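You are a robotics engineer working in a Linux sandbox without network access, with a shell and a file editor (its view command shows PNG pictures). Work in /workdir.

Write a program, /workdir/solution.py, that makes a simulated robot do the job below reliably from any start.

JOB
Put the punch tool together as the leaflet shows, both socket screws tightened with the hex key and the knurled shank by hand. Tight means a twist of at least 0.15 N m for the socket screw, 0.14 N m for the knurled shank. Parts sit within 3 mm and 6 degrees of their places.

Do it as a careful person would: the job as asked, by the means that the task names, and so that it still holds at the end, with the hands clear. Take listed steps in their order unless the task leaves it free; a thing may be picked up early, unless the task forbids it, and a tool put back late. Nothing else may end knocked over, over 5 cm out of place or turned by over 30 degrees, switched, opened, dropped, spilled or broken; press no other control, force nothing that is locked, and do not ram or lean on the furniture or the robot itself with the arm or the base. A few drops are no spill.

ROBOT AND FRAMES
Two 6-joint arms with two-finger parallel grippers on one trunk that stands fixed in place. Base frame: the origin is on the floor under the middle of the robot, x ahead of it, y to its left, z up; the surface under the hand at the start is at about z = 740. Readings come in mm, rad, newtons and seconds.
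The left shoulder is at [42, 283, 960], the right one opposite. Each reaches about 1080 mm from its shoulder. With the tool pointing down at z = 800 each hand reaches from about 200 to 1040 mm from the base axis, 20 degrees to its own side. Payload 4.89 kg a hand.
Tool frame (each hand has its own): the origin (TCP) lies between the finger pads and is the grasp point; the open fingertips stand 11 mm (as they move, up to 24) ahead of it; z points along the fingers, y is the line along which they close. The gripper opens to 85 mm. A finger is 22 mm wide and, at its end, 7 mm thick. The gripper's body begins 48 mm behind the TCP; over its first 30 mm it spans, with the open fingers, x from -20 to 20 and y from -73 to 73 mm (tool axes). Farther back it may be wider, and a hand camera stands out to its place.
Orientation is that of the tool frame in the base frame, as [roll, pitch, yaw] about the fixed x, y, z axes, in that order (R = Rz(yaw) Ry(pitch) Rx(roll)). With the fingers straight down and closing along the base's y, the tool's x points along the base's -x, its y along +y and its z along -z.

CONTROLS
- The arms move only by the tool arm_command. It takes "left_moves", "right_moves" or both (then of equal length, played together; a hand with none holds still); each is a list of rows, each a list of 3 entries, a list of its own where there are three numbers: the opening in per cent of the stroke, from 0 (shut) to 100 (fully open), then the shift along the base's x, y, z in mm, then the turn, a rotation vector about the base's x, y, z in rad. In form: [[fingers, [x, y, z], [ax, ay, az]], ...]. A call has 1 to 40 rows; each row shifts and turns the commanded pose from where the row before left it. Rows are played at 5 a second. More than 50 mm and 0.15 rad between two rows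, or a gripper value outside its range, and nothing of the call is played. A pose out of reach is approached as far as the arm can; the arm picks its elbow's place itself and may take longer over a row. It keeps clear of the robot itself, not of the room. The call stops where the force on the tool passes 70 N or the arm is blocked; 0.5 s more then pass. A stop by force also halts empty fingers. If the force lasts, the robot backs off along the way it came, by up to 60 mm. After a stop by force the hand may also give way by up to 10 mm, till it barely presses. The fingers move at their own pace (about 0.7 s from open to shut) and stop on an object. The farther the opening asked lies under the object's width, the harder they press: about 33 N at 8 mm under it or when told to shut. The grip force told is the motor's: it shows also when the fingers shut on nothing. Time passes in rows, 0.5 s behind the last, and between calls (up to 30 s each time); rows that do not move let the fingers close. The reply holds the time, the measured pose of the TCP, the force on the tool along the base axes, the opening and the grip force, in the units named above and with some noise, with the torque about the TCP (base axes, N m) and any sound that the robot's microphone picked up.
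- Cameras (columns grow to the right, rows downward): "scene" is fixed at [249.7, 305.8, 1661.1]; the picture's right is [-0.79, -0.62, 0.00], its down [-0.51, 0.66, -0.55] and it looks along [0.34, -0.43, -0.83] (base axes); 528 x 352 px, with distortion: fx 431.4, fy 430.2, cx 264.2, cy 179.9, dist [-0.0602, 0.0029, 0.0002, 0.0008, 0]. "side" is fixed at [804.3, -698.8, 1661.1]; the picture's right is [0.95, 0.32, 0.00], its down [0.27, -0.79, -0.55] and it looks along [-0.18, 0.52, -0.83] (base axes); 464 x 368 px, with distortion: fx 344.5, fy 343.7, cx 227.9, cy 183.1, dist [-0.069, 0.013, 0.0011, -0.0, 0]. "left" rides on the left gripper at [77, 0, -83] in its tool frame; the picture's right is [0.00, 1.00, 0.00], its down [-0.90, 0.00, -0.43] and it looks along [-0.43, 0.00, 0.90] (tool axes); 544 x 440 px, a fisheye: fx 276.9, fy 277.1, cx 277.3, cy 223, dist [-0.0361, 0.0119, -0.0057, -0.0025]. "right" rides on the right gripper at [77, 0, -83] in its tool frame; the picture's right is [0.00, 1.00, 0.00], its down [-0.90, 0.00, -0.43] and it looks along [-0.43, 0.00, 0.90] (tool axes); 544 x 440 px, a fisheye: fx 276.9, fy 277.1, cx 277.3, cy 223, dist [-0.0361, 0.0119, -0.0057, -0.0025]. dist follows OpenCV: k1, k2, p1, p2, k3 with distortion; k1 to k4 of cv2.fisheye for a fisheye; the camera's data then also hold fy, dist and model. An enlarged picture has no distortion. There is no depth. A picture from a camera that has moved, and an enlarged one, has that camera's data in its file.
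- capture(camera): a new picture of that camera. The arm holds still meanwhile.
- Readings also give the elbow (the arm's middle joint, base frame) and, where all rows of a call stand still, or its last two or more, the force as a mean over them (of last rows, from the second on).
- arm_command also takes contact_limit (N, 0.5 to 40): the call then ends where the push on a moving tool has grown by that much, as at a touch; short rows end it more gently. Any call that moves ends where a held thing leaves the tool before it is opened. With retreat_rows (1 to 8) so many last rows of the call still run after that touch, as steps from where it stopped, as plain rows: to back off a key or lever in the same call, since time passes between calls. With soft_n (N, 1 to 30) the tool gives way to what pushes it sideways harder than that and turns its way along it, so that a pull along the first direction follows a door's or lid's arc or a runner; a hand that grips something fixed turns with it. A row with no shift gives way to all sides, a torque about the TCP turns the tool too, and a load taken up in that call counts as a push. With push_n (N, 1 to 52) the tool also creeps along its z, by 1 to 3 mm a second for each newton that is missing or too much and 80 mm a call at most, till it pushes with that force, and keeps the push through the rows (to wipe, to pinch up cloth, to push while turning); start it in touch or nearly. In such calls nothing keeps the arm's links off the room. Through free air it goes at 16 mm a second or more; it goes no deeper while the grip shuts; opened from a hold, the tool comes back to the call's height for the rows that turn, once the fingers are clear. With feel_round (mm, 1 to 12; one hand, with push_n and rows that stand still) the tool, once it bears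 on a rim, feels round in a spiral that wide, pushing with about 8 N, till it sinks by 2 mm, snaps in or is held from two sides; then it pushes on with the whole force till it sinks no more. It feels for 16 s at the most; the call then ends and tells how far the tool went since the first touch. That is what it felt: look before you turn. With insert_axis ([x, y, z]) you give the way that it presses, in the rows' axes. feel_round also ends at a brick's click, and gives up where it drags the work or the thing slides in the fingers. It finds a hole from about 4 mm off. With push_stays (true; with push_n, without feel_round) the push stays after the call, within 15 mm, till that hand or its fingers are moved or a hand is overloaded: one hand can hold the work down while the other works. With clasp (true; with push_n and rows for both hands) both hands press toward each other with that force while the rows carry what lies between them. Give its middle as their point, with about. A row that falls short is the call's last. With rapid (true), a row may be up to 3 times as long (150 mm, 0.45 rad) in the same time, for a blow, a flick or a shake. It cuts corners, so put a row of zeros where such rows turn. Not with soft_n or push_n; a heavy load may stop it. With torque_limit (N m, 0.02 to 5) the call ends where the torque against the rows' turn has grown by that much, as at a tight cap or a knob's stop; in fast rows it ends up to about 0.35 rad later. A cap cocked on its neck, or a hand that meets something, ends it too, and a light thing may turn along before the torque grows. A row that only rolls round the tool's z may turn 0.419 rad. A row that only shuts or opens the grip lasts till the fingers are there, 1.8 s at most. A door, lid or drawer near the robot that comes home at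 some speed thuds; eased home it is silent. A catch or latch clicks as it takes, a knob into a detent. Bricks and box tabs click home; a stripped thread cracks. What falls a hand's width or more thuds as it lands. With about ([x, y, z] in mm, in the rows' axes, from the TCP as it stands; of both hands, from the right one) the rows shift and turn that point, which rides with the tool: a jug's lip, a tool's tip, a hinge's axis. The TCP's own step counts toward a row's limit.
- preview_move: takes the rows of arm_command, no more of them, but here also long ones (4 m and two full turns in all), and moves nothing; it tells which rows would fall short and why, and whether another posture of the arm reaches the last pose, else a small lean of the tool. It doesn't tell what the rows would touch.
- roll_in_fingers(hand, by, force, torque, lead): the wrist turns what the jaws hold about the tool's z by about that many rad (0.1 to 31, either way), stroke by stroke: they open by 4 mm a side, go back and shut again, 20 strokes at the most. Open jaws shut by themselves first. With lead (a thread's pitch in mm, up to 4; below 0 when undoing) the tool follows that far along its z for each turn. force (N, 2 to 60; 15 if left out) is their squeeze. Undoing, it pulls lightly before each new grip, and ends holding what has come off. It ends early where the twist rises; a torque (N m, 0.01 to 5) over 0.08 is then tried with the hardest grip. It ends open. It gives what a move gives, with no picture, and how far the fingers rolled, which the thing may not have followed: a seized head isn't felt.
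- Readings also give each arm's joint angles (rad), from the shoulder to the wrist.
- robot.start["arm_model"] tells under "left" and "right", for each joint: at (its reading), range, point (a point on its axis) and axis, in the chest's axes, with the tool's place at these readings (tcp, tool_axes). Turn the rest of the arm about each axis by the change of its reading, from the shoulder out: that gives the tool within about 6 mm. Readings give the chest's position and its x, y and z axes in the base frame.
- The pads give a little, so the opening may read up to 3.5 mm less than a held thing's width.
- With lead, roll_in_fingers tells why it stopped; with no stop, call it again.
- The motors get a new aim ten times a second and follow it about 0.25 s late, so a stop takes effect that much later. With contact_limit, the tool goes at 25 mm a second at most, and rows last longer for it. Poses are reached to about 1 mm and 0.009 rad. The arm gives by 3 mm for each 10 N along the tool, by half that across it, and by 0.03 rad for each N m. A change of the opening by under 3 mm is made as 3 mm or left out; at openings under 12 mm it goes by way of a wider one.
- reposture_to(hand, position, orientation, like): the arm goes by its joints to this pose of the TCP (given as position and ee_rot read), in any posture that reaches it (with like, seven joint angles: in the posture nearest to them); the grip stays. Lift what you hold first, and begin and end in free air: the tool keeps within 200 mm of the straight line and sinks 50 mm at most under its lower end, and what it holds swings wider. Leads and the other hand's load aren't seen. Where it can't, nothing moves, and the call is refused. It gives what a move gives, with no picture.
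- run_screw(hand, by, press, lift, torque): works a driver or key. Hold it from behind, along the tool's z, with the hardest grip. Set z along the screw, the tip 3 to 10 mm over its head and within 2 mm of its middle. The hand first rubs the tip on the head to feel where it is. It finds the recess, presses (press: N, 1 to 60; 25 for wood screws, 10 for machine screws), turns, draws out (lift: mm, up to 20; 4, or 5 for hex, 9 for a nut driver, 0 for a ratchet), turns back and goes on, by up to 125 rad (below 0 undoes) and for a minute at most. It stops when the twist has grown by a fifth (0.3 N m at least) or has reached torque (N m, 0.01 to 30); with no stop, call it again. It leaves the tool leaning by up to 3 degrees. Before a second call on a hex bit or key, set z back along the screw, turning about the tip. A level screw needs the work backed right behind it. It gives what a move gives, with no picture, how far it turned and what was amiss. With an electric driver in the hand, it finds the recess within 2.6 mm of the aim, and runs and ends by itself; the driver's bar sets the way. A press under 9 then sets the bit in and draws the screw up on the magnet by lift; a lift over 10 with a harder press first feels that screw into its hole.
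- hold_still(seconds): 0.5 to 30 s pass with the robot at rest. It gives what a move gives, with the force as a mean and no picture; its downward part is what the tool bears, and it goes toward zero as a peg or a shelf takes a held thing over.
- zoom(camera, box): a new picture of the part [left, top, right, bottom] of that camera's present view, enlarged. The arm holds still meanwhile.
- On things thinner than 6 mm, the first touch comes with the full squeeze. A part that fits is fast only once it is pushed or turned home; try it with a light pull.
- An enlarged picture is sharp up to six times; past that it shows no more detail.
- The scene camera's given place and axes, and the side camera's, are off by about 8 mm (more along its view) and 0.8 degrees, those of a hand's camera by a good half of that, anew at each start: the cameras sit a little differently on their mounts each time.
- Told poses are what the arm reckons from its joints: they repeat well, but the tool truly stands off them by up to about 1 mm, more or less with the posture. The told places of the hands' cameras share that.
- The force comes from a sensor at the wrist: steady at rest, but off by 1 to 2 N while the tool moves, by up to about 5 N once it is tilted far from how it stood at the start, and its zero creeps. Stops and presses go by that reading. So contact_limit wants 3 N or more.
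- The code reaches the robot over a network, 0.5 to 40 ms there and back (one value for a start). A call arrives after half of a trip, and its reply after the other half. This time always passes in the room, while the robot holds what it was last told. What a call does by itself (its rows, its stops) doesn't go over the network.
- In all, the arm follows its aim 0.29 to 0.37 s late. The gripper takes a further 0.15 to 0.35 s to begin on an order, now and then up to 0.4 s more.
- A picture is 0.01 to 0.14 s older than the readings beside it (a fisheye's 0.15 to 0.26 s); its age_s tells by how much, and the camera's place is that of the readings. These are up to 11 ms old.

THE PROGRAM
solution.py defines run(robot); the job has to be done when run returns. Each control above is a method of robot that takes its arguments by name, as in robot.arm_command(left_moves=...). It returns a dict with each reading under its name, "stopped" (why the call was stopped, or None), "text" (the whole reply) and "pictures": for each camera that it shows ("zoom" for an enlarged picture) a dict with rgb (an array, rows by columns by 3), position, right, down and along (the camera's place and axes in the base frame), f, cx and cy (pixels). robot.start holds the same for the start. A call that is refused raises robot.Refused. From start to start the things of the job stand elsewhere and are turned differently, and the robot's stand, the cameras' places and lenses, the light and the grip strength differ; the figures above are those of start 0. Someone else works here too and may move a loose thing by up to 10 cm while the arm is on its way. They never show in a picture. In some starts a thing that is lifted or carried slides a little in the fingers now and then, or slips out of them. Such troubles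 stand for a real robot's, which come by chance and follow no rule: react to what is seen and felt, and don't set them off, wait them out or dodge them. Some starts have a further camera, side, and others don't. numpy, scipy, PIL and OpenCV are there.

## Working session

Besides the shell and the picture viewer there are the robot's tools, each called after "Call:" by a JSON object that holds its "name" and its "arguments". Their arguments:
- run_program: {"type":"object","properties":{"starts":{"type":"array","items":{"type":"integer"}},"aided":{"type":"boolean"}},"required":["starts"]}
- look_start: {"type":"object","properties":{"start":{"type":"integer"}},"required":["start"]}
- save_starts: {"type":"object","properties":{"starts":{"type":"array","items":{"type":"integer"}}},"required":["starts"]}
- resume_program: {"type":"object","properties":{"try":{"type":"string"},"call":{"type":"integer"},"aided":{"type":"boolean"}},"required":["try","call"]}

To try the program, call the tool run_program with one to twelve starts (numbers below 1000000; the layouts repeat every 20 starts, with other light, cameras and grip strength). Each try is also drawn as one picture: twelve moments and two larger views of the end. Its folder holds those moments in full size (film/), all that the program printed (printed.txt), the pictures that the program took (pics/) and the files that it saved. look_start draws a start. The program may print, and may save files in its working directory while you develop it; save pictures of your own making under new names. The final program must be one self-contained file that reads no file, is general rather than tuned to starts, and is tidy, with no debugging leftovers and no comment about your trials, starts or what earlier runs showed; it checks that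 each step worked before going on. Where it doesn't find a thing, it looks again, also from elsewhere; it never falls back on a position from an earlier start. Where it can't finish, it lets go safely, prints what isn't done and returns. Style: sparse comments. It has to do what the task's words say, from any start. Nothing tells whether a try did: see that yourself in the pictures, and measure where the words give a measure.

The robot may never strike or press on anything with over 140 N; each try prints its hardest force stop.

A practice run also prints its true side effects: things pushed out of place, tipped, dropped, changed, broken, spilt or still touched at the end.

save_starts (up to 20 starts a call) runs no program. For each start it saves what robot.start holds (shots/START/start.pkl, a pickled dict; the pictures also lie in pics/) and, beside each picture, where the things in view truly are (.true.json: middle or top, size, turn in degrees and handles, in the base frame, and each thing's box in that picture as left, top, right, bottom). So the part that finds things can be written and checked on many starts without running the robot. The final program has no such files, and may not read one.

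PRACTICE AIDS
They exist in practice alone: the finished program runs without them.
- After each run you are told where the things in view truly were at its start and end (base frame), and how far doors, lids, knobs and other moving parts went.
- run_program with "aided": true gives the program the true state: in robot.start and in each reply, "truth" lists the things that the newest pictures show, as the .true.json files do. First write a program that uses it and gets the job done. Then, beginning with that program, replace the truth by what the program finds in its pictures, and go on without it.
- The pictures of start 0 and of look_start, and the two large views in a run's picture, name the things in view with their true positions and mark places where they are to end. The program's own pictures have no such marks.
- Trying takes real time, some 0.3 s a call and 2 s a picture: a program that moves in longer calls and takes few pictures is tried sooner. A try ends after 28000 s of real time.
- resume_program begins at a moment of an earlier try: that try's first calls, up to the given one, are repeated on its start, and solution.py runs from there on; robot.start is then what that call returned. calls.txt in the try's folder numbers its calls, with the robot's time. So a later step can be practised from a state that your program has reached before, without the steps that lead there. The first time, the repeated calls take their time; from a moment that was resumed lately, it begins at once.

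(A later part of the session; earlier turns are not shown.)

```bash
cd /workdir && cat src/a_geometry.py src/b_parts.py src/f_arm.py
```

```text
"""Assembles the punch tool. Lengths are in mm, angles in rad, poses are 4 x 4 matrices."""
import functools
import itertools

import cv2
import numpy as np
from numpy.linalg import inv, norm
from scipy.optimize import least_squares
from scipy.spatial.transform import Rotation

PI = np.pi
X, Y, Z = np.eye(3)
HANDS = ('left', 'right')
TABLE = 740.0


# ---------------------------------------------------------------- geometry

def pose(place=(0, 0, 0), turn=(0, 0, 0)):
    T = np.eye(4)
    T[:3, :3] = cv2.Rodrigues(np.array(turn, float))[0]
    T[:3, 3] = place
    return T


def apply(T, points):
    return np.asarray(points, float) @ T[:3, :3].T + T[:3, 3]


def unit(v):
    return v / (norm(v, axis=-1, keepdims=True) + 1e-12)


def frame(place, z, x=X):
    """The pose with this z axis whose x axis is nearest to x."""
    z = unit(np.asarray(z, float))
    y = np.cross(z, x)
    y = unit(y if norm(y) > 1e-6 else np.cross(z, np.roll(x, 1)))
    T = pose(place)
    T[:3, :3] = np.c_[np.cross(y, z), y, z]
    return T


def downward(place, yaw=0.0):
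    """The tool's pose with the fingers straight down and the camera facing that way."""
    return frame(place, -Z, -heading(yaw))


def turn_between(A, B):
    return Rotation.from_matrix(B[:3, :3] @ A[:3, :3].T).as_rotvec()


def turned_about(point, turn):
    return pose(point, turn) @ pose(-np.asarray(point, float))


def heading(angle):
    return np.array([np.cos(angle), np.sin(angle), 0.0])


def bearing(v):
    return np.arctan2(v[1], v[0])


def angle_between(a, b):
    return np.arctan2(norm(np.cross(a, b)), a @ b)


def steps(a, b, step):
    n = max(1, int(round(abs(b - a) / step)))
    return a + (b - a) * (np.arange(n) + 0.5) / n


def between(A, B, step, turn):
    """Poses on the straight way from A to B, without A."""
    shift, spin = B[:3, 3] - A[:3, 3], turn_between(A, B)
    shares = np.linspace(0, 1, int(max(norm(shift) / step, norm(spin) / turn)) + 2)[1:]
    return [pose(k * shift) @ turned_about(A[:3, 3], k * spin) @ A for k in shares]


def densely(path, step=25.0, turn=0.2):
    return [path[0]] + [T for A, B in zip(path, path[1:]) for T in between(A, B, step, turn)]


def raised(T, by):
    return pose(Z * by) @ T


def on_table(T):
    return pose((*T[:2, 3], TABLE), Z * bearing(T[:3, 0]))


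def rectangle(low, high):
    return cv2.convexHull(np.float32(list(itertools.product(*zip(low[:2], high[:2])))))


def outside(*beyond):
    """The signed distance from a body, given how far a point lies beyond each of its faces."""
    return np.sqrt(sum(np.maximum(b, 0) ** 2 for b in beyond)) + np.minimum(functools.reduce(np.maximum, beyond), 0)


class Box:
    def __init__(self, low, high, at=None):
        self.half = (np.array(high, float) - low) / 2
        self.at = (pose() if at is None else at) @ pose(low + self.half)
        self.back = inv(self.at)

    def distance(self, points):
        p = apply(self.back, points)
        return outside(*(abs(p[..., i]) - self.half[i] for i in range(3)))

    def edges(self, eye, step):
        points, tangents = [], []
        for i, a, b in itertools.product(range(3), (-1, 1), (-1, 1)):
            along = np.eye(3)[i]
            s = steps(-self.half[i], self.half[i], 2.5 * step)[:, None]
            points.append(np.roll([0, a, b], i) * self.half + s * along)
            tangents.append(0 * s + along)
        return apply(self.at, np.vstack(points)), np.vstack(tangents) @ self.at[:3, :3].T


class Cylinder:
    """Along z. A negative chamfer flares outward, as at the mouth of a hole."""

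    def __init__(self, radius, low, high, chamfer=0.0, at=None):
        self.radius, self.low, self.high, self.chamfer = radius, low, high, chamfer
        self.half = np.array([radius, radius, (high - low) / 2])
        self.at = (pose() if at is None else at) @ pose(Z * (low + high) / 2)
        self.back = inv(self.at)

    def distance(self, points):
        p = apply(self.back, points)
        side = np.hypot(p[..., 0], p[..., 1]) - self.radius
        end = abs(p[..., 2]) - self.half[2]
        if self.chamfer < 0:
            return np.maximum(np.minimum(side, (side - end + self.chamfer) * 0.707), end - 2)
        return np.maximum(outside(side, end), (side + end + self.chamfer) * 0.707)

    def edges(self, eye, step):
        r, h, c = self.radius, self.half[2], self.chamfer
        rings = [(r - c, h), (r, h - abs(c))] if abs(c) > 0.35 else [(r - c / 2, h - abs(c) / 2)]
        t = steps(0, 2 * PI, min(0.3, step / r))
        out, along = np.c_[np.cos(t), np.sin(t), 0 * t], np.c_[-np.sin(t), np.cos(t), 0 * t]
        points = [out * radius + Z * z * side for radius, z in rings for side in (-1, 1)]
        tangents = [along] * len(points)
        e = apply(self.back, eye)
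        if c >= 0 and norm(e[:2]) > r:
            s = steps(c - h, h - c, step)[:, None]
            for side in (-1, 1):
                angle = np.arctan2(e[1], e[0]) + side * np.arccos(r / norm(e[:2]))
                points.append(r * heading(angle) + s * Z)
                tangents.append(0 * s + Z)
        return apply(self.at, np.vstack(points)), np.vstack(tangents) @ self.at[:3, :3].T


def hole(radius, low, high, x=0.0, y=0.0, chamfer=0.01):
    return Cylinder(radius, low, high, -chamfer, pose((x, y, 0)))


class Shape:
    def __init__(self, name, solids, holes=(), colour=None, step=None):
        self.name, self.solids, self.holes, self.colour = name, solids, list(holes), colour
        signs = np.array(list(itertools.product((-1, 1), repeat=3)))
        corners = [apply(s.at, signs * s.half) for s in solids]
        self.low, self.high = np.min(corners, (0, 1)), np.max(corners, (0, 1))
        self.middle = (self.low + self.high) / 2
        self.size, self.bounds = self.high - self.low, Box(self.low, self.high)
        self.round = all(isinstance(s, Cylinder) and s.at[2, 2] == 1 for s in solids)
        self.step = step or float(np.clip(norm(self.size) / 60, 0.8, 1.5))
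        self.depths = np.r_[np.geomspace(0.5, 12, 9), np.arange(17, min(140, norm(self.size)), 7)][:, None]

    def skin(self):
        return np.vstack(self.skins)

    def skins(self):
        """Points all over the surface of each solid."""
        found = []
        for solid in self.solids:
            step = np.clip(0.7 * solid.half.min() + 0.02 * solid.half.max(), 3, 7)
            p = np.array(list(itertools.product(*(np.linspace(-h, h, int(2 * h / step) + 2) for h in solid.half))))
            p = p[(abs(p) > solid.half - 1e-6).any(1)]
            if isinstance(solid, Cylinder):
                p[:, :2] *= solid.radius / np.maximum(solid.radius, norm(p[:, :2], axis=1, keepdims=True))
            found.append(apply(solid.at, p))
        return found

    def distance(self, points, hollow=False):
        d = np.min([s.distance(points) for s in self.solids], 0)
        for h in self.holes if hollow else ():
            d = np.maximum(d, -h.distance(points))
        return d

    def outline(self, eye):
        """Points on the edges that show from the eye, with their tangents and weights."""
        found = [s.edges(eye, self.step) for s in self.solids + self.holes]
        points, tangents = (np.vstack(v) for v in zip(*found))
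        sight = unit(eye - points)
        rays = points[:, None] + sight[:, None] * self.depths
        seen = self.distance(rays, hollow=True).min(1) > -0.03
        return points[seen], tangents[seen], norm(np.cross(sight, tangents), axis=1)[seen]


class Thing:
    def __init__(self, shape, at):
        self.shape, self.at = shape, at

    def __iter__(self):
        return iter((self.shape, self.at))

    @property
    def middle(self):
        return apply(self.at, self.shape.middle)

    @property
    def skin(self):
        return apply(self.at, self.shape.skin)

    @property
    def axes(self):
        return self.at @ pose(self.shape.middle)

    @property
    def lying(self):
        return abs(self.at[2, 2]) < 0.8

    @property
    def dots(self):
        return self.skin[::len(self.shape.skin) // 25 + 1]

    def gap(self, points, most=30.0, hollow=False):
        """How near the points come to the thing."""
        local = apply(inv(self.at), points)
        local = local[(abs(local - self.shape.middle) < self.shape.size / 2 + max(most, 0)).all(1)]
        return self.shape.distance(local, hollow).min(initial=most) if len(local) else most


# ---------------------------------------------------------------- the parts

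def pair(radius, low, high, x, y, chamfer=0.01):
    return [hole(radius, low, high, x, side * y, chamfer) for side in (-1, 1)]


BASE = Shape('base', [Box((-42, -105, 0), (42, 105, 28))],
             pair(8.15, 6, 28, -8, 82, 1) + pair(10.15, 14, 28, -8, 48, 1)
             + pair(4.15, 14, 28, 20, 48, 1) + pair(4.15, 14, 28, 20, 18, 1), 'grey')
DOWEL = Shape('dowel pin', [Cylinder(4, 0, 38, 1)], colour='grey')
BUTTON = Shape('die button', [Cylinder(10, 0, 24, 1)], [hole(4.5, 0, 24)], 'grey')
STRIPPER = Shape('stripper plate', [Box((-27, -62, 13), (27, 62, 19)), Box((3.3, -62, 0), (27, 62, 13))],
                 pair(5, 13, 19, -13, 48) + pair(4.3, 1.2, 19, 15, 48) + pair(4.3, 0, 2.4, 15, 48, 1.2)
                 + pair(4.3, 1.2, 19, 15, 18) + pair(4.3, 0, 2.4, 15, 18, 1.2), 'grey')
SCREW = Shape('socket screw', [Cylinder(3.9, 0, 27, 0.3), Cylinder(6.5, 27, 35, 0.3)], [hole(3.2, 31, 35)], 'grey')
PILLAR = Shape('guide pillar', [Cylinder(8, 0, 110, 2)], colour='grey')
SPRING = Shape('die spring', [Cylinder(12.8, 0, 41)], [hole(8.75, 0, 41)], 'red')
BUSH = Shape('guide bush', [Cylinder(14, 0, 4, 0.5), Cylinder(11, 3, 24, 0.5)], [hole(8.2, 0, 24, chamfer=0.5)], 'gold')
BAR = Shape('punch bar', [Box((-15, -100, 0), (15, 100, 12))],
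            pair(11.2, 0, 12, 0, 82, 1) + pair(4.5, 0, 12, 0, 48, 1), 'grey')
PUNCH = Shape('round punch', [Cylinder(4, 0, 42), Cylinder(7, 42, 50, 0.5)], colour='gold')
HEAD = Shape('head plate', [Box((-15, -100, 0), (15, 100, 7)), Cylinder(4.9, 6, 19, 1)], pair(8.7, 0, 7, 0, 82), 'blue')
SHANK = Shape('knurled shank', [Cylinder(13.5, 0, 13, 0.3), Cylinder(13.4, 2, 36.3, 2)], colour='grey')
RACK = Shape('rack', [Box((-45, -100, 0), (45, 100, 32)), Box((-45, -118, 0), (45, 118, 12))],
             [hole(5.2, 14, 32, x, y) for x in (-25, 25) for y in (-75, -25, 25, 75) if min(x, y) < 0]
             + [hole(9.2, 14, 32, 25, y) for y in (25, 75)])
TRESTLE = Shape('trestle', [Box((-58, -82, 0), (58, 82, 12))]
                + [Box((-46, y - 4.5, 0), (46, y + 4.5, 20)) for y in (-62, 62)])
STAND = Shape('key stand', [Box((-14, -14, 0), (14, 14, 56)), Box((-25, -30, 0), (25, 30, 12))], [hole(5.5, 14, 56)])
BLADE = Shape('blade', [Box((-2.95, -1.7, 0), (2.95, 1.7, 125), pose(turn=Z * k * PI / 3)) for k in range(3)], step=0.4)
KEY = Shape('hex key', [Cylinder(3.3, 0, 130), Cylinder(9, -42.3, 42.3, 2, pose(Z * 130, Y * PI / 2))], colour='gold')
MARGIN = Shape('lower margin of the leaflet', [Box((0, -210, 0), (30, 210, 1))], colour='grey')
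SHEET = Shape('sheet', [Box((0, -210, 0), (1, 210, 297), pose(turn=Y * 0.47))])
LEAFLET = Shape('leaflet', [Box((-4, y - 36, 0), (20, y + 36, 305), pose(turn=Y * 0.47))
                            for y in steps(-216, 216, 72)] + [Box((0, -216, -10), (140, 216, 3))], colour='grey')

# In the leaflet's order: the part, where its foot sits on the base, and how far above that it starts to enter.
STEPS = [(shape, (x, side * y, z), entry) for shape, x, y, z, entry in (
    (DOWEL, 20, 48, 14, 14), (BUTTON, -8, 48, 14, 14), (STRIPPER, 5, 0, 28, 24), (SCREW, 20, 18, 27.5, 19.5),
    (PILLAR, -8, 82, 5, 23), (SPRING, -8, 82, 28, 87), (BUSH, -8, 82, 69, 46), (BAR, -8, 0, 73, 42),
    (PUNCH, -8, 48, 43, 42), (HEAD, -8, 0, 93, 22), (SHANK, -8, 0, 105, 7)) for side in ((-1, 1) if y else (0,))]
KIT = [shape for shape, _, _ in STEPS] + [KEY]
PLATES = (STRIPPER, BAR, HEAD)
PRESS_FITS = (DOWEL, BUTTON, BAR)
LOOKALIKES = {DOWEL: [SCREW], SCREW: [DOWEL], BUTTON: [SHANK]}
TUMBLES = {STRIPPER: (Y * PI / 2, Y * PI, -0.41 * Y), BAR: (Y * PI / 2,), HEAD: (Y * PI / 2, Y * PI, 2.27 * Y),
           KEY: (1.525 * X,)}
SHANK_THREAD, SHANK_PITCH = 5.0, 1.5
HOLE_FLOOR = 14

# The width between the pads, the height of the fingertips in a straight grip, and that of a slanted grip.
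GRIPS = {DOWEL: (8, 24, 31), BUTTON: (20, 15.5, 22), STRIPPER: (54, 3, 14.5), SCREW: (13, 28, 31), PILLAR: (16, 82, 65),
         SPRING: (25, 24, 28), BUSH: (22, 9, 21), BAR: (30, -4, 1.5), PUNCH: (14, 42.5, 46), HEAD: (30, -4, 1.5),
         SHANK: (27, 17, 24), KEY: (18, 106, 100)}
# The hand leans a little against the key's axis, so that its camera sees the tip past the handle.
KEY_GRIP, KEY_HANDLE = pose(3 * X, -0.08 * Y), 130 * Z


def fingertip(opening):
    """How far the fingertips stand ahead of the TCP."""
    return np.sqrt(57 ** 2 - (opening / 2 - 5) ** 2) - 32.8


@functools.cache
def gripper(opening):
    """Its first four solids are the fingers' ends."""
    h, t = opening / 2, fingertip(opening)
    finger = [((-11, h, t - 38), (11, h + 7, t)), ((-7.5, h + 7, t - 40), (7.5, h + 13, t - 6)),
              ((-15, h, t - 46), (15, h + 20, t - 38)), ((-16, h - 2, t - 60), (16, h + 33, t - 46)),
              ((-20, 0.6 * h, t - 76), (20, min(76, h + 46), t - 60)),
              ((-20, 0, -103), (20, min(76, h + 63), min(-50, t - 74)))]
    solids = [Box(low, high, pose(turn=Z * side)) for low, high in finger for side in (0, PI)]
    return Shape('gripper', solids + [Box((-20, -30, -70), (20, 30, -48)), Cylinder(39, -215, -103),
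                                      Box((-58, -17, -126), (-33, 17, -86)), Box((62, -18, -122), (92, 18, -85)),
                                      Box((36, -18, -130), (101, 18, -102))])


# ---------------------------------------------------------------- the arms

GIVE = 0.3  # mm for each N along the tool


class Trouble(Exception):
    """A step has not worked."""


class Stuck(Exception):
    """Trying again has not helped."""


class Dropped(Trouble):
    """The load has left the fingers."""


class Shifted(Trouble):
    """The base is no longer where it was."""


class Arm:
    """One arm with its gripper and camera. The readings are shared between both arms."""

    def __init__(self, robot, side, readings):
        self.robot, self.side, self.readings = robot, side, readings
        self.sign = 1 if side == 'left' else -1
        self.model = {k: np.array(v, float) for k, v in robot.start['arm_model'][side].items()}
        self.chest = pose(readings['chest position'])
        self.chest[:3, :3] = np.transpose(readings['chest axes'])
        self.flange = frame(self.model['tcp'], *self.model['tool_axes'][[2, 0]])
        self.calibration = Calibration()
        self.lens = View(robot.start['pictures'][side], self.calibration)
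        self.camera = inv(self.tool) @ self.lens.told
        self.aim, self.asked = self.tool, 85.0
        self.held, self.gripped = None, 0.0

    def read(self, name):
        return np.array(self.readings[f'{self.side}_{name}'], float)

    @property
    def place(self):
        return self.read('position') + self.calibration.bias

    @property
    def tool(self):
        return pose(self.place, Rotation.from_euler('xyz', self.read('ee_rot')).as_rotvec())

    @property
    def force(self):
        return self.read('contact_force')

    @property
    def opening(self):
        return float(self.read('opening'))

    @property
    def load(self):
        return Thing(self.held.shape, self.tool @ self.held.at)

    @property
    def twist(self):
        """The torque about the upright axis of the load, in N m."""
        return self.read('ft_torque')[2] + np.cross(self.place - self.load.at[:3, 3], self.force)[2] / 1000

    def call(self, control, **arguments):
        try:
            reply = getattr(self.robot, control)(**arguments)
        except self.robot.Refused as refusal:
            raise Trouble(f'{control} was refused: {refusal}') from None
        self.readings.update(reply)
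        # The arm stops in steps of about a millimetre, so its aim is reckoned from the rows.
        miss = self.place - self.aim[:3, 3] - np.sum([row[1] for row in arguments.get(f'{self.side}_moves', ())], 0)
        self.aim = pose(-0.8 * miss * (abs(miss) < 1.2)) @ self.tool
        if self.held and self.opening < 0.85 * self.gripped - 2:
            lost, self.held = self.held, None
            raise Dropped(f'the {lost.shape.name} slipped out of the fingers')
        return reply

    def rows(self, path, step=48.0, turn=0.14, pause=0):
        """Rows that lead from the present pose through the path."""
        rows = []
        for A, B in zip([self.aim, *path], path):
            shift, spin = B[:3, 3] - A[:3, 3], turn_between(A, B)
            n = int(max(norm(shift) / step, norm(spin) / turn)) + 1
            if rows and n > 1:
                rows += self.still(pause)
            rows += [[self.asked / 0.85, (shift / n).tolist(), (spin / n).tolist()]] * n
        return rows

    def turning(self, by, count):
        return [[self.asked / 0.85, [0, 0, 0], [0, 0, by]]] * count

    def still(self, count):
        return self.turning(0, count)

    def play(self, rows, **options):
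        """Returns why the arm stopped early, if it did."""
        for first in range(0, len(rows), 40):
            stopped = self.call('arm_command', **{f'{self.side}_moves': rows[first:first + 40]}, **options)['stopped']
            if stopped:
                return stopped
        return None

    def move(self, *path, step=48.0, turn=0.14, pause=0, rest=0, **options):
        return self.play(self.rows(path, step, turn, pause) + self.still(rest), **options)

    def shift(self, by, **options):
        return self.move(pose(by) @ self.aim, **options)

    def outward(self, place):
        return (place - apply(self.chest, self.model['point'][0])) * (X + Y)

    def neutral(self, place):
        """The pose with the fingers down and the wrist in the middle of its range."""
        outward, aside = self.outward(place), (self.model['tcp'] - self.model['point'][0]) @ self.model['axis'][1]
        return downward(place, bearing(outward) + self.sign * abs(aside) / norm(outward))

    def bear(self, force, zero):
        """Pushes down with that force. The arm bends outward under it, which would jam a tight fit."""
        felt = self.force - zero
        aside = 0.22 * felt * (X + Y) - 0.07 * (force - felt[2]) * unit(self.outward(self.place))
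        self.shift(aside, step=0.6, rest=5, push_n=force, insert_axis=[0, 0, -1])

    def rock(self, force):
        """Pushes down with about that force while circling a little."""
        low = raised(self.aim, -GIVE * (force - self.force[2]))
        self.move(*(pose(1.2 * heading(turn)) @ low for turn in np.arange(16) * PI / 4), low)

    def ease(self, zero):
        """Takes the push off the tool."""
        self.shift((self.force - zero) * GIVE * [0.25, 0.25, 1.3])

    def roll(self, torque, pitch):
        """Screws down what is between the fingers; True if that ends at the torque."""
        reply = self.call('roll_in_fingers', hand=self.side, by=12, force=20, torque=torque, lead=pitch)
        return 'torque' in (reply['stopped'] or '')

    def grope(self):
        """Feels round for a hole under the load."""
        self.play(self.still(3), push_n=8, feel_round=3, insert_axis=[0, 0, -1])

    def grip(self, opening):
        self.asked = float(np.clip(opening, 0, 85))
        self.play(self.still(1))

    def is_at(self, goal):
        return norm(self.place - goal[:3, 3]) < 4 and norm(turn_between(self.tool, goal)) < 0.05

    def lens_at(self, tool):
        self.lens.told = pose(-self.calibration.bias) @ tool @ self.camera
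        return self.lens

    def picture(self, point=None, radius=None):
        """The whole view, or an enlarged one of a ball about the point."""
        if point is None:
            taken = self.call('capture', camera=self.side)['pictures'][self.side]
        else:
            lens = self.lens_at(self.tool)
            size = np.array(lens.rgb.shape[1::-1])
            half = int(np.clip(radius * lens.scale(point), 45, size.min() / 2 - 1))
            centre = np.clip(lens.project(point), half, size - half).astype(int)
            box = [*(centre - half).tolist(), *(centre + half).tolist()]
            taken = self.call('zoom', camera=self.side, box=box)['pictures']['zoom']
        return View(taken, self.calibration, [Thing(gripper(round(self.opening)), self.tool)])

    def links(self, angles):
        """Each joint's point and axis, and the tool's pose, at these joint angles."""
        T, points, axes = self.chest, [], []
        for point, axis, change in zip(self.model['point'], self.model['axis'], angles - self.model['at']):
            points.append(apply(T, point))
            axes.append(T[:3, :3] @ axis)
            T = T @ turned_about(point, axis * change)
        return np.array(points), np.array(axes), T @ self.flange

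    def solve(self, goal, angles, spare):
        """The joint angles, near those given, that put the tool at the goal; None if out of reach."""
        for _ in range(8):
            points, axes, T = self.links(angles)
            error = np.r_[goal[:3, 3] - T[:3, 3], 300 * turn_between(T, goal)]
            if norm(error) < 2:
                low, high = self.model['range'].T
                inside = ((np.minimum(angles - low, high - angles) > spare) | (low == high)).all()
                return angles if inside and min(np.sin(angles[[3, 5]])) > 0.15 + spare else None
            J = np.c_[np.cross(axes, T[:3, 3] - points), 300 * axes].T
            angles = angles + J.T @ np.linalg.solve(J @ J.T + 25 * np.eye(6), error)
        return None

    def follow(self, path, angles, spare=-0.02):
        """The joint angles along the path; None if the arm cannot follow it."""
        postures = [angles]
        for goal in densely([self.links(angles)[2], *path], 60, 0.35)[1:]:
            postures.append(self.solve(goal, postures[-1], spare))
            if postures[-1] is None:
                return None
        return postures

    def posture(self, goal):
        postures = self.follow([self.neutral(goal[:3, 3] + 120 * Z), raised(goal, 120), goal], self.model['at'], 0.1)
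        return postures and postures[-1]

    def spine(self, angles):
        """Points along the middle of the forearm and the wrist."""
        points, _, T = self.links(angles)
        joints = [*points[3:6], points[6] - 100 * T[:3, 2], points[6] - 40 * T[:3, 2]]
        links = zip(joints, joints[1:], (15, 6, 5, 3))
        return np.vstack([np.linspace(a + 25 * unit(a - b), b, count) for a, b, count in links])

    def bulk(self, angles):
        """Balls that cover the arm and its gripper: their middles and radii."""
        spine, hand = self.spine(angles), apply(self.links(angles)[2], gripper(85).skin[::40])
        return np.vstack([spine, hand]), np.r_[np.full(len(spine), 65), np.full(len(hand), 25)]
```

```bash
cd /workdir && cat src/g_handling.py
```

```text
# ---------------------------------------------------------------- looking and handling

TURNS = steps(-PI, PI, PI / 12) + PI / 24
WATCH_FROM = (2.1, 1.7, 2.5)


def slanted(thing, side, slant, height, width):
    """The tool's poses that take a round thing with a corner of the pads, at this angle to its axis."""
    axis, s, c = thing.at[:3, 2], np.sin(slant), np.cos(slant)
    along, across = -axis * c - side * s, axis * s - side * c
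    inset = min(width / 2 - 1.3, 11) / (s + abs(c))
    for edge, flip in itertools.product((np.sign(c),) if abs(c) > 0.1 else (-1, 0, 1), (-1, 1)):
        place = apply(thing.at, Z * height) - across * edge * (11 - inset) - along * (fingertip(width) - inset)
        yield frame(place, along, flip * across)


def cornerwise(plate, face):
    """The tool's poses that take a plate at 45 degrees, from its upper (1) or lower (-1) face, the deeper ones first."""
    slab = plate.shape.solids[0]
    for beyond, way, along in itertools.product((4, 0, -1.5), (-1, 1), (-12, 12)):
        corner = frame(Y * along - Z * face * (slab.half[2] + beyond), way * Y - face * Z, way * Y + face * Z)
        yield plate.at @ slab.at @ corner @ pose((11, 0, -fingertip(plate.shape.size[0])))


def edgewise(plate):
    """The grasps that take a plate by its faces, at the edge that is uppermost."""
    (shape, at), up = plate, np.sign(plate.at[2, 0])
    rim = shape.skin[up * shape.skin[:, 0] > shape.high[0] - 1, 2]
    width = np.ptp(rim)
    place = (up * (shape.high[0] - 8.5 + fingertip(width)), 0, rim.min() + width / 2)
    return [(0, at @ frame(place, -up * X, flip * Y), width) for flip in (-1, 1)]


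def plate_grasps(plate):
    width, tips, grab = GRIPS[plate.shape]
    if plate.at[2, 2] < 0:
        return [(0.1 * k, tool, width) for k, tool in enumerate(cornerwise(plate, -1))]
    heights = (tips, grab) if plate.at[2, 3] + tips > TABLE else (grab,)
    return [(0.1 * (height - tips), plate.at @ downward(Z * (height + fingertip(width)), turn), width)
            for turn, height in itertools.product((-PI / 2, PI / 2), heights)]


def grasps(thing):
    """The ways to take the thing: (drawback, the tool's pose, the width between the pads)."""
    shape, at = thing
    if shape in PLATES:
        yield from edgewise(thing) if thing.lying else plate_grasps(thing)
        return
    (width, tips, grab), axis = GRIPS[shape], at[:3, 2]
    if axis[2] >= 0.8:
        for turn in TURNS if shape.round else (0, PI):
            tool = at @ downward(Z * (tips + fingertip(width)), turn)
            yield 0, tool @ KEY_GRIP if shape is KEY else tool, width
        slants = {0.5: 1.5} if shape.round else {}
    else:
        slants = {0.77: 0, 0.92: 0.5, 1.25: 2, PI / 2: 2, 1.9: 2.2, 2.25: 2.4} if thing.lying else {2.36: 0}
    length, shaft = shape.size[2], 2 * shape.solids[0].radius
    holds = [(drawback, slant, grab, shaft if shape is KEY else width) for slant, drawback in slants.items()]
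    sides = [frame(0 * Z, axis, up)[:3, 0] for up in ([Z] if thing.lying else map(heading, TURNS[::2]))]
    if thing.lying and length < 55:
        holds += [(drawback + 0.6, slant, 7, shaft) for slant, drawback in slants.items() if slant > 1]
        for edge, flip, lift in itertools.product((-6, 0, 6), (1, -1), (0, 3)):
            across = flip * np.cross(axis, sides[0])
            place = thing.middle + across * edge + sides[0] * (fingertip(length) - shaft / 2 + lift)
            yield 3 + lift / 5, frame(place, -sides[0], across), length
    for (drawback, slant, height, width), side in itertools.product(holds, sides):
        for tool in slanted(thing, side, slant, height, width):
            hides_foot = slant < 1 and tool[:3, 0] @ axis > 0
            yield drawback + 0.9 * hides_foot, tool, width


def best_grasp(thing):
    return min(grasps(thing), key=lambda grasp: grasp[0])


def plumb(tool, held, point):
    """The pose near this one at which the held thing stands upright on the point."""
    return frame(point, Z, (tool @ held.at)[:3, 0]) @ inv(held.at)


def vantage(point, yaw, height, tilt=0.0, offset=15.0):
    return pose(point, Z * yaw) @ pose(turn=Y * tilt) @ downward(0 * Z) @ pose((offset, 0, -height))


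class Hands:
    """Moves the arms over the bench, finds things, takes them and lets them go."""

    def __init__(self, robot):
        readings = dict(robot.start)
        self.arms = [Arm(robot, side, readings) for side in HANDS]
        self.bench, self.clue = Bench(), None
        self.random, self.misses = np.random.default_rng(0), 0

    def other(self, arm):
        return self.arms[arm is self.arms[0]]

    def arm_for(self, point):
        """The arm on that side, unless the point is too close to its shoulder."""
        near = self.arms[int(point[1] < self.bench.base[1, 3] + 30)]
        spot = downward((*point[:2], TABLE + 20))
        return next((arm for arm in (near, self.other(near)) if arm.posture(spot) is not None), near)

    def apart(self, arm, angles):
        """The gap between the arm in this posture and the other as it stands."""
        other = self.other(arm)
        (mine, radii), (its, more) = arm.bulk(angles), other.bulk(other.read('joint angles'))
        return (norm(mine[:, None] - its, axis=2) - radii[:, None] - more).min()

    def clears(self, arm, angles, margin=64):
        """Whether the forearm and the wrist keep off the things in this posture."""
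        spine = arm.spine(angles)
        return spine[:, 2].min() > TABLE + 30 + margin and self.bench.gap(spine, most=80) > margin

    def reaches(self, arm, tool):
        angles = arm.posture(tool)
        return angles is not None and self.clears(arm, angles)

    def best(self, arm, options):
        """Of (merit, tool pose, ...), the best that the arm can reach."""
        return next((o[1:] for o in sorted(options, key=lambda o: -o[0]) if self.reaches(arm, o[1])), None)

    def route(self, arm, goal, opening):
        """A way up, across and down to the goal, and the arm's postures on it."""
        points = [gripper(round(o)).skin[::2] for o in (arm.opening, opening)] + ([arm.held.skin] if arm.held else [])
        start = arm.aim
        for higher, shares in itertools.product((0, 70, 150), ([], [0.5], [0, 1])):
            way = [start, *(arm.neutral(start[:3, 3] * (1 - k) + goal[:3, 3] * k) for k in shares), goal]
            level = self.bench.level(np.vstack(points), densely(way), self.bench.fitted) + higher
            path = [raised(T, max(0, level - T[2, 3])) for T in way] + [goal]
            postures = arm.follow(path, arm.read('joint angles'))
            if postures and (higher > 100 or all(self.clears(arm, angles, 57) for angles in postures)):
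                return path, postures
        raise Trouble(f'the {arm.side} arm finds no way to {goal[:3, 3].round()}')

    def travel(self, arm, goal, opening=None):
        """Goes through free air; an empty hand changes to the opening once it is clear."""
        for attempt in range(3):
            path, postures = self.route(arm, goal, arm.opening if opening is None else opening)
            other = self.other(arm)
            crowded = attempt == 2 or min(self.apart(arm, angles) for angles in postures[1:]) < 20
            if crowded and not other.held and not np.allclose(goal, self.parking(arm)):
                self.park(other)
            if opening is not None and opening != arm.asked:
                if path[0][2, 3] > arm.place[2] + 3:
                    arm.move(path[0])
                arm.grip(opening)
            arm.move(*path, pause=1, rest=3)
            if arm.is_at(goal):
                return
        raise Trouble(f'the {arm.side} arm does not get to {goal[:3, 3].round()}')

    @staticmethod
    def parking(arm):
        return downward((550, 450 * arm.sign, 1060))

    def park(self, arm):
        if not arm.is_at(self.parking(arm)):
            self.travel(arm, self.parking(arm))

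    def watch(self, arm, point):
        """Points the arm's camera at the work from the side."""
        stands = []
        for distance, azimuth in itertools.product((350, 430), WATCH_FROM):
            side = heading(arm.sign * azimuth)
            eye = np.r_[(point + distance * side)[:2], TABLE + 250]
            stands.append(frame(eye, point - eye, np.cross(side, Z)) @ inv(arm.camera))
        if any(arm.is_at(tool) for tool in stands):
            return
        for tool in stands:
            if self.reaches(arm, tool) and self.apart(arm, arm.posture(tool)) > 25:
                self.travel(arm, tool, 85)
                return

    def view_from(self, arm, tool, *zoom):
        self.travel(arm, raised(tool, max(0, self.bench.level(gripper(85).skin, [tool]) - tool[2, 3])), 85)
        return arm.picture(*zoom)

    def overview(self, shift=0):
        views = []
        for arm, lanes in zip(self.arms[::-1], ((-170, -420), (90, 330))):
            stations = [(460, 0.1), (610, 0.05), (740, -0.12)]
            for y, (x, tilt) in zip(np.repeat(lanes, 3), stations + stations[::-1]):
                place = (x - 0.4 * abs(shift), y + shift * arm.sign, TABLE + 230)
                views.append(self.view_from(arm, pose(place, Y * tilt) @ downward(0 * Z)))
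        return views

    def calibrate(self, arm, rough):
        """Measures how the camera sits on this hand; returns the base's pose as the hand finds it."""
        views = [self.view_from(arm, vantage(apply(rough, 28 * Z), *how), apply(rough, 28 * Z), 100)
                 for how in ((1.5, 130, 0, 55), (0, 120, -0.55, 30), (0, 120, 0.45, 30), (-1.5, 130, 0, 55))]
        at, score = align(BASE, rough, views, arm.calibration.mount)
        if score < 0.4:
            raise Trouble('the base does not show clearly')
        return at

    def find_base(self, views, span):
        for arm in self.arms:
            arm.calibration.mount[:] = 0
            arm.calibration.wood = wood_in([v for v in views if v.calibration is arm.calibration])
        at = self.bench.locate(Survey(views, 3), BASE, self.bench.top, span)[1].at
        found = []
        for arm in self.arms:
            self.park(self.other(arm))
            found.append(self.calibrate(arm, on_table(found[0] if found else at)))
        self.bench.place_base(np.mean(found, 0))
        for arm, own in zip(self.arms, found):
            arm.calibration.bias = (self.bench.base - own)[:3, 3]
            arm.aim = arm.tool

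    def follow_base(self):
        """Finds the base, with all that is on it, after it has been moved."""
        bench = self.bench
        arm = next(arm for arm in self.arms if not arm.held)
        self.park(self.other(arm))
        views = [self.view_from(arm, vantage(bench.work, yaw, 190, offset=0)) for yaw in (-1.5, 0, 1.5)]
        within = rectangle(bench.work - 150, bench.work + 150)
        bench.place_base(bench.locate(Survey(views, 3), BASE, within, 2.6, bearing(bench.base[:3, 0]))[1].at)
        views = [self.view_from(arm, vantage(bench.work, *how), bench.work - 20 * Z, 115)
                 for how in ((1.5, 140, 0, 55), (0, 140, -0.3, 30), (-1.5, 140, 0, 55))]
        for spread in ([6, 6, 0.5, 0.002, 0.002, 0.04], [1, 1, 0.5, 0.002, 0.002, 0.01]):
            at, score = search(BASE, bench.base, views, spread, bench.fitted)
            bench.place_base(at)
        if score < 0.3:
            raise Shifted('the base does not show clearly')

    def look_around(self):
        try:
            self.find_base([self.view_from(arm, downward((620, 200 * arm.sign - 60, 1000))) for arm in self.arms], 1.0)
        except Trouble:
            self.find_base(self.overview(), 2 * PI)
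        for shift in (0, 80, -60):
            self.bench.loose = []
            self.bench.furnish(self.overview(shift))
            if all(shape in self.bench.fixed for shape in (RACK, STAND, LEAFLET)):
                break

    def look_again(self, effort):
        """Searches for the missing parts: about the clue, then all over the bench."""
        bench, views = self.bench, []
        if self.clue is not None:
            arm, point = self.arm_for(self.clue), np.r_[self.clue[:2], TABLE]
            tools = [vantage(point, yaw + 0.3 * np.sin(effort), 160, offset=-30) for yaw in (-2.1, -0.7, 0.7, 2.1)]
            views = [self.view_from(arm, tool) for tool in tools if self.reaches(arm, tool)]
            area, within = cv2.intersectConvexConvex(bench.top, rectangle(point - 170, point + 170))
            if views and area > 0 and effort == 0:
                bench.spot(views, within)
        if bench.missing():
            if effort > 1:
                bench.loose = []
            bench.spot(views + self.overview((0, 80, -60)[effort % 3]), bench.top)

    def sight(self, arm, tool, thing):
        """The share of the thing that the hand's camera would see from there."""
        return arm.lens_at(tool).shows(thing.dots, self.bench.things(thing)).mean()

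    def whim(self, size):
        """Varies a choice after misses, so that a failing way is not repeated."""
        return size * self.random.random() * min(self.misses, 4) / 2

    def close_views(self, arm, thing):
        """Two enlarged views from sides on which nothing hides the thing."""
        height = 80 + (thing.skin[:, 2].max() - thing.middle[2]) + 20 * (not thing.shape.round)
        tools = [vantage(thing.middle, yaw, height) for yaw in 0.8 * np.arange(-3, 4)]
        shown = [self.sight(arm, tool, thing) for tool in tools]
        for first in sorted(range(5), key=lambda i: 0.08 * abs(i - 2) + self.whim(0.3) - shown[i] - shown[i + 2]):
            two = sorted(tools[first:first + 3:2], key=lambda tool: norm(turn_between(arm.tool, tool)))
            if all(self.reaches(arm, tool) for tool in two):
                return [self.view_from(arm, tool, thing.middle, norm(thing.shape.size) / 2 + 10) for tool in two]
        return []

    def plan_grasp(self, arm, thing):
        options = []
        for drawback, tool, width in grasps(thing):
            drawback += 0.2 * norm(turn_between(downward(0 * Z), tool))
            for margin in (14, 7, 4):
                room = min(self.bench.room(tool, opening, thing) for opening in (width, width + margin))
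                if room > 0:
                    merit = room + self.sight(arm, tool, thing) + self.whim(1.0)
                    options.append((merit - 4 / margin - drawback, tool, width, margin))
                if room > 1.6:
                    break
        return self.best(arm, options)

    @staticmethod
    def close_in(arm, tool):
        """Brings the open fingers to this pose, yielding once to what they graze; False if they do not get there."""
        zero = arm.force
        for _ in range(2):
            if arm.move(tool, step=5, contact_limit=5):
                aside = np.clip(0.5 * (arm.force - zero), -1.2, 1.2) * (X + Y)
                arm.shift(aside + 1.2 * Z)
                tool = pose(aside) @ tool
            if arm.place[2] < tool[2, 3] + 3.5:
                return True
        return False

    def pick(self, arm, thing, tool, width, margin):
        """Takes the thing; False if it is not between the fingers after all."""
        shape = thing.shape
        depth = max(thing.skin[:, 2].max() + 10, TABLE + 55) - apply(tool, gripper(round(width)).skin)[:, 2].min()
        back = -25 * tool[:3, 2] if shape in PLATES and thing.lying else Z * depth
        self.travel(arm, pose(back) @ tool, width + margin)
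        if self.close_in(arm, tool):
            view = arm.picture(apply(tool, Z * fingertip(width)), 40 if shape.round else 70)
            at, score = search(*thing, [view], [1, 1, 0.3, 0.01, 0.01, 0.01], self.bench.things(thing))
            hidden = self.sight(arm, tool, thing) < 0.4
            if hidden or score > 0.22:
                at = thing.at if hidden else at
                aside = tool[:3, 1] @ (apply(at @ inv(thing.at) @ tool, 18 * Z) - apply(arm.tool, 18 * Z))
                if abs(aside) > 0.8:
                    arm.shift(aside * tool[:3, 1])
                arm.grip(0)
                if abs(arm.opening - width) < 2 + 0.06 * width:
                    off = apply(inv(arm.tool) @ at @ inv(thing.at) @ tool, 18 * Z) - 18 * Z
                    arm.held, arm.gripped = Thing(shape, pose(off * (X + Z)) @ inv(tool) @ thing.at), arm.opening
                    self.bench.loose.remove(thing)
                    self.bench.forgotten.clear()
                    arm.shift(Z * (50 if shape is KEY else 25), step=6)
                    return True
                arm.grip(max(width, arm.opening) + margin)
        arm.shift(back, step=10)
        return False

    def way_out(self, thing):
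        """The free direction in which the thing gets to where there is most room for the hand."""
        bench, (_, tool, width) = self.bench, best_grasp(thing)
        hand, inward = apply(tool, gripper(round(width) + 10).skin[::3]), unit(bench.work - thing.middle)

        def merit(way):
            free = sum(bench.gap(thing.skin + k * way, thing, most=10) for k in (5, 15, 30))
            return free + bench.gap(hand + 30 * way, thing, most=60) + 8 * way @ inward + self.whim(8)

        return max(map(heading, TURNS), key=merit)

    def drag(self, arm, thing):
        """With the shut fingertips on top, draws a thing out of a tight spot."""
        bench, skin, way = self.bench, thing.skin, self.way_out(thing)
        top = skin[skin[:, 2] > skin[:, 2].max() - 1].mean(0) + Z * fingertip(0)
        options = []
        for turn, ahead in itertools.product(TURNS, (-3, 1, 5)):
            tool = downward(top + ahead * way, turn)
            room = bench.room(tool, 0, thing)
            options += [(room - 0.1 * abs(turn) - 0.1 * ahead + self.whim(0.5), tool)] * int(room > 0)
        found = self.best(arm, options)
        if found is None:
            bench.phantoms.append(thing)
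            return
        self.travel(arm, raised(found[0], 15), 0)
        arm.move(raised(found[0], -3), step=4, contact_limit=4)
        arm.play(arm.still(6) + arm.rows([pose(28 * way) @ arm.aim], step=2), push_n=7)
        arm.shift(40 * Z, step=10)

    def fetch(self, shape):
        """Finds such a part and takes it; returns the arm that holds it."""
        bench, effort = self.bench, 0
        for attempt in range(10):
            self.misses = attempt
            if shape in bench.missing():
                self.look_again(effort)
                effort += 1
            thing = bench.first_choice(shape)
            if thing is None:
                continue
            arm = self.arm_for(thing.middle)
            self.watch(self.other(arm), bench.work)
            self.clue = thing.middle
            if bench.identify(thing, self.close_views(arm, thing)):
                grasp = self.plan_grasp(arm, thing)
                if grasp is None:
                    self.drag(arm, thing)
                elif self.pick(arm, thing, *grasp):
                    return arm
                bench.forget(thing)
                effort = 0
        raise Stuck(f'no {shape.name} could be found and taken')

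    def shortfall(self, arm, tool, most):
        """How far above this pose the fingers have to stop, and their room there."""
        threaded = [t for t in self.bench.fitted if t.shape is PILLAR and norm((t.at - tool @ arm.held.at)[:2, 3]) < 4]
        for short in np.arange(0, most + 0.1, 1.5):
            room = min(self.bench.room(raised(tool, short), arm.opening + more, *threaded) for more in (0, 10))
            if room > 0:
                return short, room
        return None

    def plan_placing(self, arm, targets, most):
        """The tool's best pose, if any, that puts the load at one of the targets."""
        shape, hold = arm.held
        hold = frame(hold[:3, 3], hold[:3, 2], Z) if shape.round else hold
        options = []
        for target in targets:
            tool = target @ inv(hold)
            fits = self.shortfall(arm, tool, most)
            if fits:
                short, room = fits
                awkward = 0.3 * norm(turn_between(downward(0 * Z, -0.55 * arm.sign), tool))
                awkward += 2 * max(0, tool[1, 2] * arm.sign)
                # The load can only slide between the pads, so the other hand should look along their axis.
                watched = abs(tool[:3, 1] @ heading(-arm.sign * WATCH_FROM[0]))
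                options.append((room - 0.15 * short - awkward + watched + self.whim(0.3), tool))
        found = self.best(arm, options)
        return found and found[0]

    @staticmethod
    def release(arm, way=Z):
        arm.held = None
        arm.grip(arm.opening + 10)
        arm.shift(30 * way, step=8)

    def handy(self, thing):
        """Whether the thing can be taken in the best grip, even if it rolls a little."""
        _, tool, width = best_grasp(thing)
        tools = [turned_about(thing.middle, Z * turn) @ tool for turn in (0, -0.25, 0.25)]
        arm, clear = self.arm_for(thing.middle), self.bench.gap(thing.skin) > 15
        return clear and all(self.bench.room(T, width + 14) > 1 and self.reaches(arm, T) for T in tools)

    def plan_setting_down(self, arm):
        """The tool's pose that puts the load on a free spot, from where it can be taken in a better grip."""
        (shape, hold), near = arm.held, arm.place
        rests = resting(shape, 0)[:2]
        if shape is KEY:
            rests, near = rests[1:], (self.bench.work + self.bench.key_home[:3, 3]) / 2
        elif shape in PLATES:
            # Held by an edge, a plate is set down aslant, and sinks flat as the fingers leave.
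            rests = [grounded(shape, Y * 0.8 * round(hold[2, 0]), 0)]
        elif hold[2, 2] > -0.55 or shape.size[2] > 2 * shape.size[0]:
            rests.reverse()
        spots = list(self.bench.free_spots(near))
        for rest, spot in itertools.product(rests, spots):
            targets = [pose(spot, Z * turn) @ rest for turn in TURNS[::2]]
            tool = self.plan_placing(arm, [at for at in targets if self.handy(Thing(shape, at))], 6)
            if tool is not None:
                return tool
        return downward(spots[0] + Z * max(25, arm.held.skin[:, 2].max()))

    def plan_handing_over(self, giver, taker):
        """Both tools' poses at which the giver's plate hangs between them, close over a free spot."""
        shape, hold = giver.held
        hand = gripper(round(giver.opening))
        for spot, turn in itertools.product(self.bench.free_spots(450 * X), (0, -0.5, 0.5)):
            across = heading(turn - giver.sign * PI / 2)
            plate = Thing(shape, frame(spot + 150 * Z, across, np.cross(Z, across) * -np.sign(hold[2, 1])))
            giving, away = plate.at @ inv(hold), 60 * across
            for taking in (tool for tool in cornerwise(plate, 1) if tool[2, 2] < 0):
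                poses = (giver, giving), (giver, pose(-away) @ giving), (taker, taking), (taker, pose(away) @ taking)
                apart = Thing(hand, giving).gap(apply(taking, hand.skin)) > 4
                if apart and all(self.reaches(arm, tool) and self.bench.room(tool, 85) > 1.8 for arm, tool in poses):
                    return giving, taking, away
        raise Trouble(f'there is no room to turn the {shape.name} over')

    def hand_over(self, giver, taker):
        """Passes a plate that is upside down to the other hand, which takes it from its upper face."""
        giving, taking, away = self.plan_handing_over(giver, taker)
        self.park(taker)
        self.travel(giver, giving)
        self.travel(taker, pose(away) @ taking, giver.opening + 16)
        taker.move(taking, step=8, rest=2, contact_limit=6)
        taker.grip(0)
        if abs(taker.opening - giver.opening) < 4:
            taker.held, taker.gripped = Thing(giver.held.shape, inv(taker.tool) @ giver.load.at), taker.opening
            giver.held = None
        empty = giver if taker.held else taker
        empty.grip(giver.opening + 16)
        empty.shift(-away if taker.held else away, step=10)
        self.park(empty)
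        if not taker.held:
            raise Trouble(f'the {giver.held.shape.name} could not be handed over')

    def set_down(self, arm):
        if arm.held.shape in PLATES and arm.held.at[2, 2] > 0.4:
            self.hand_over(arm, self.other(arm))
            arm = self.other(arm)
        tool = self.plan_setting_down(arm)
        self.travel(arm, raised(tool, 25))
        arm.move(raised(tool, -8), step=4, contact_limit=4)
        self.bench.loose.append(arm.load)
        self.release(arm, -tool[:3, 2] if arm.held.shape in PLATES else Z)
```

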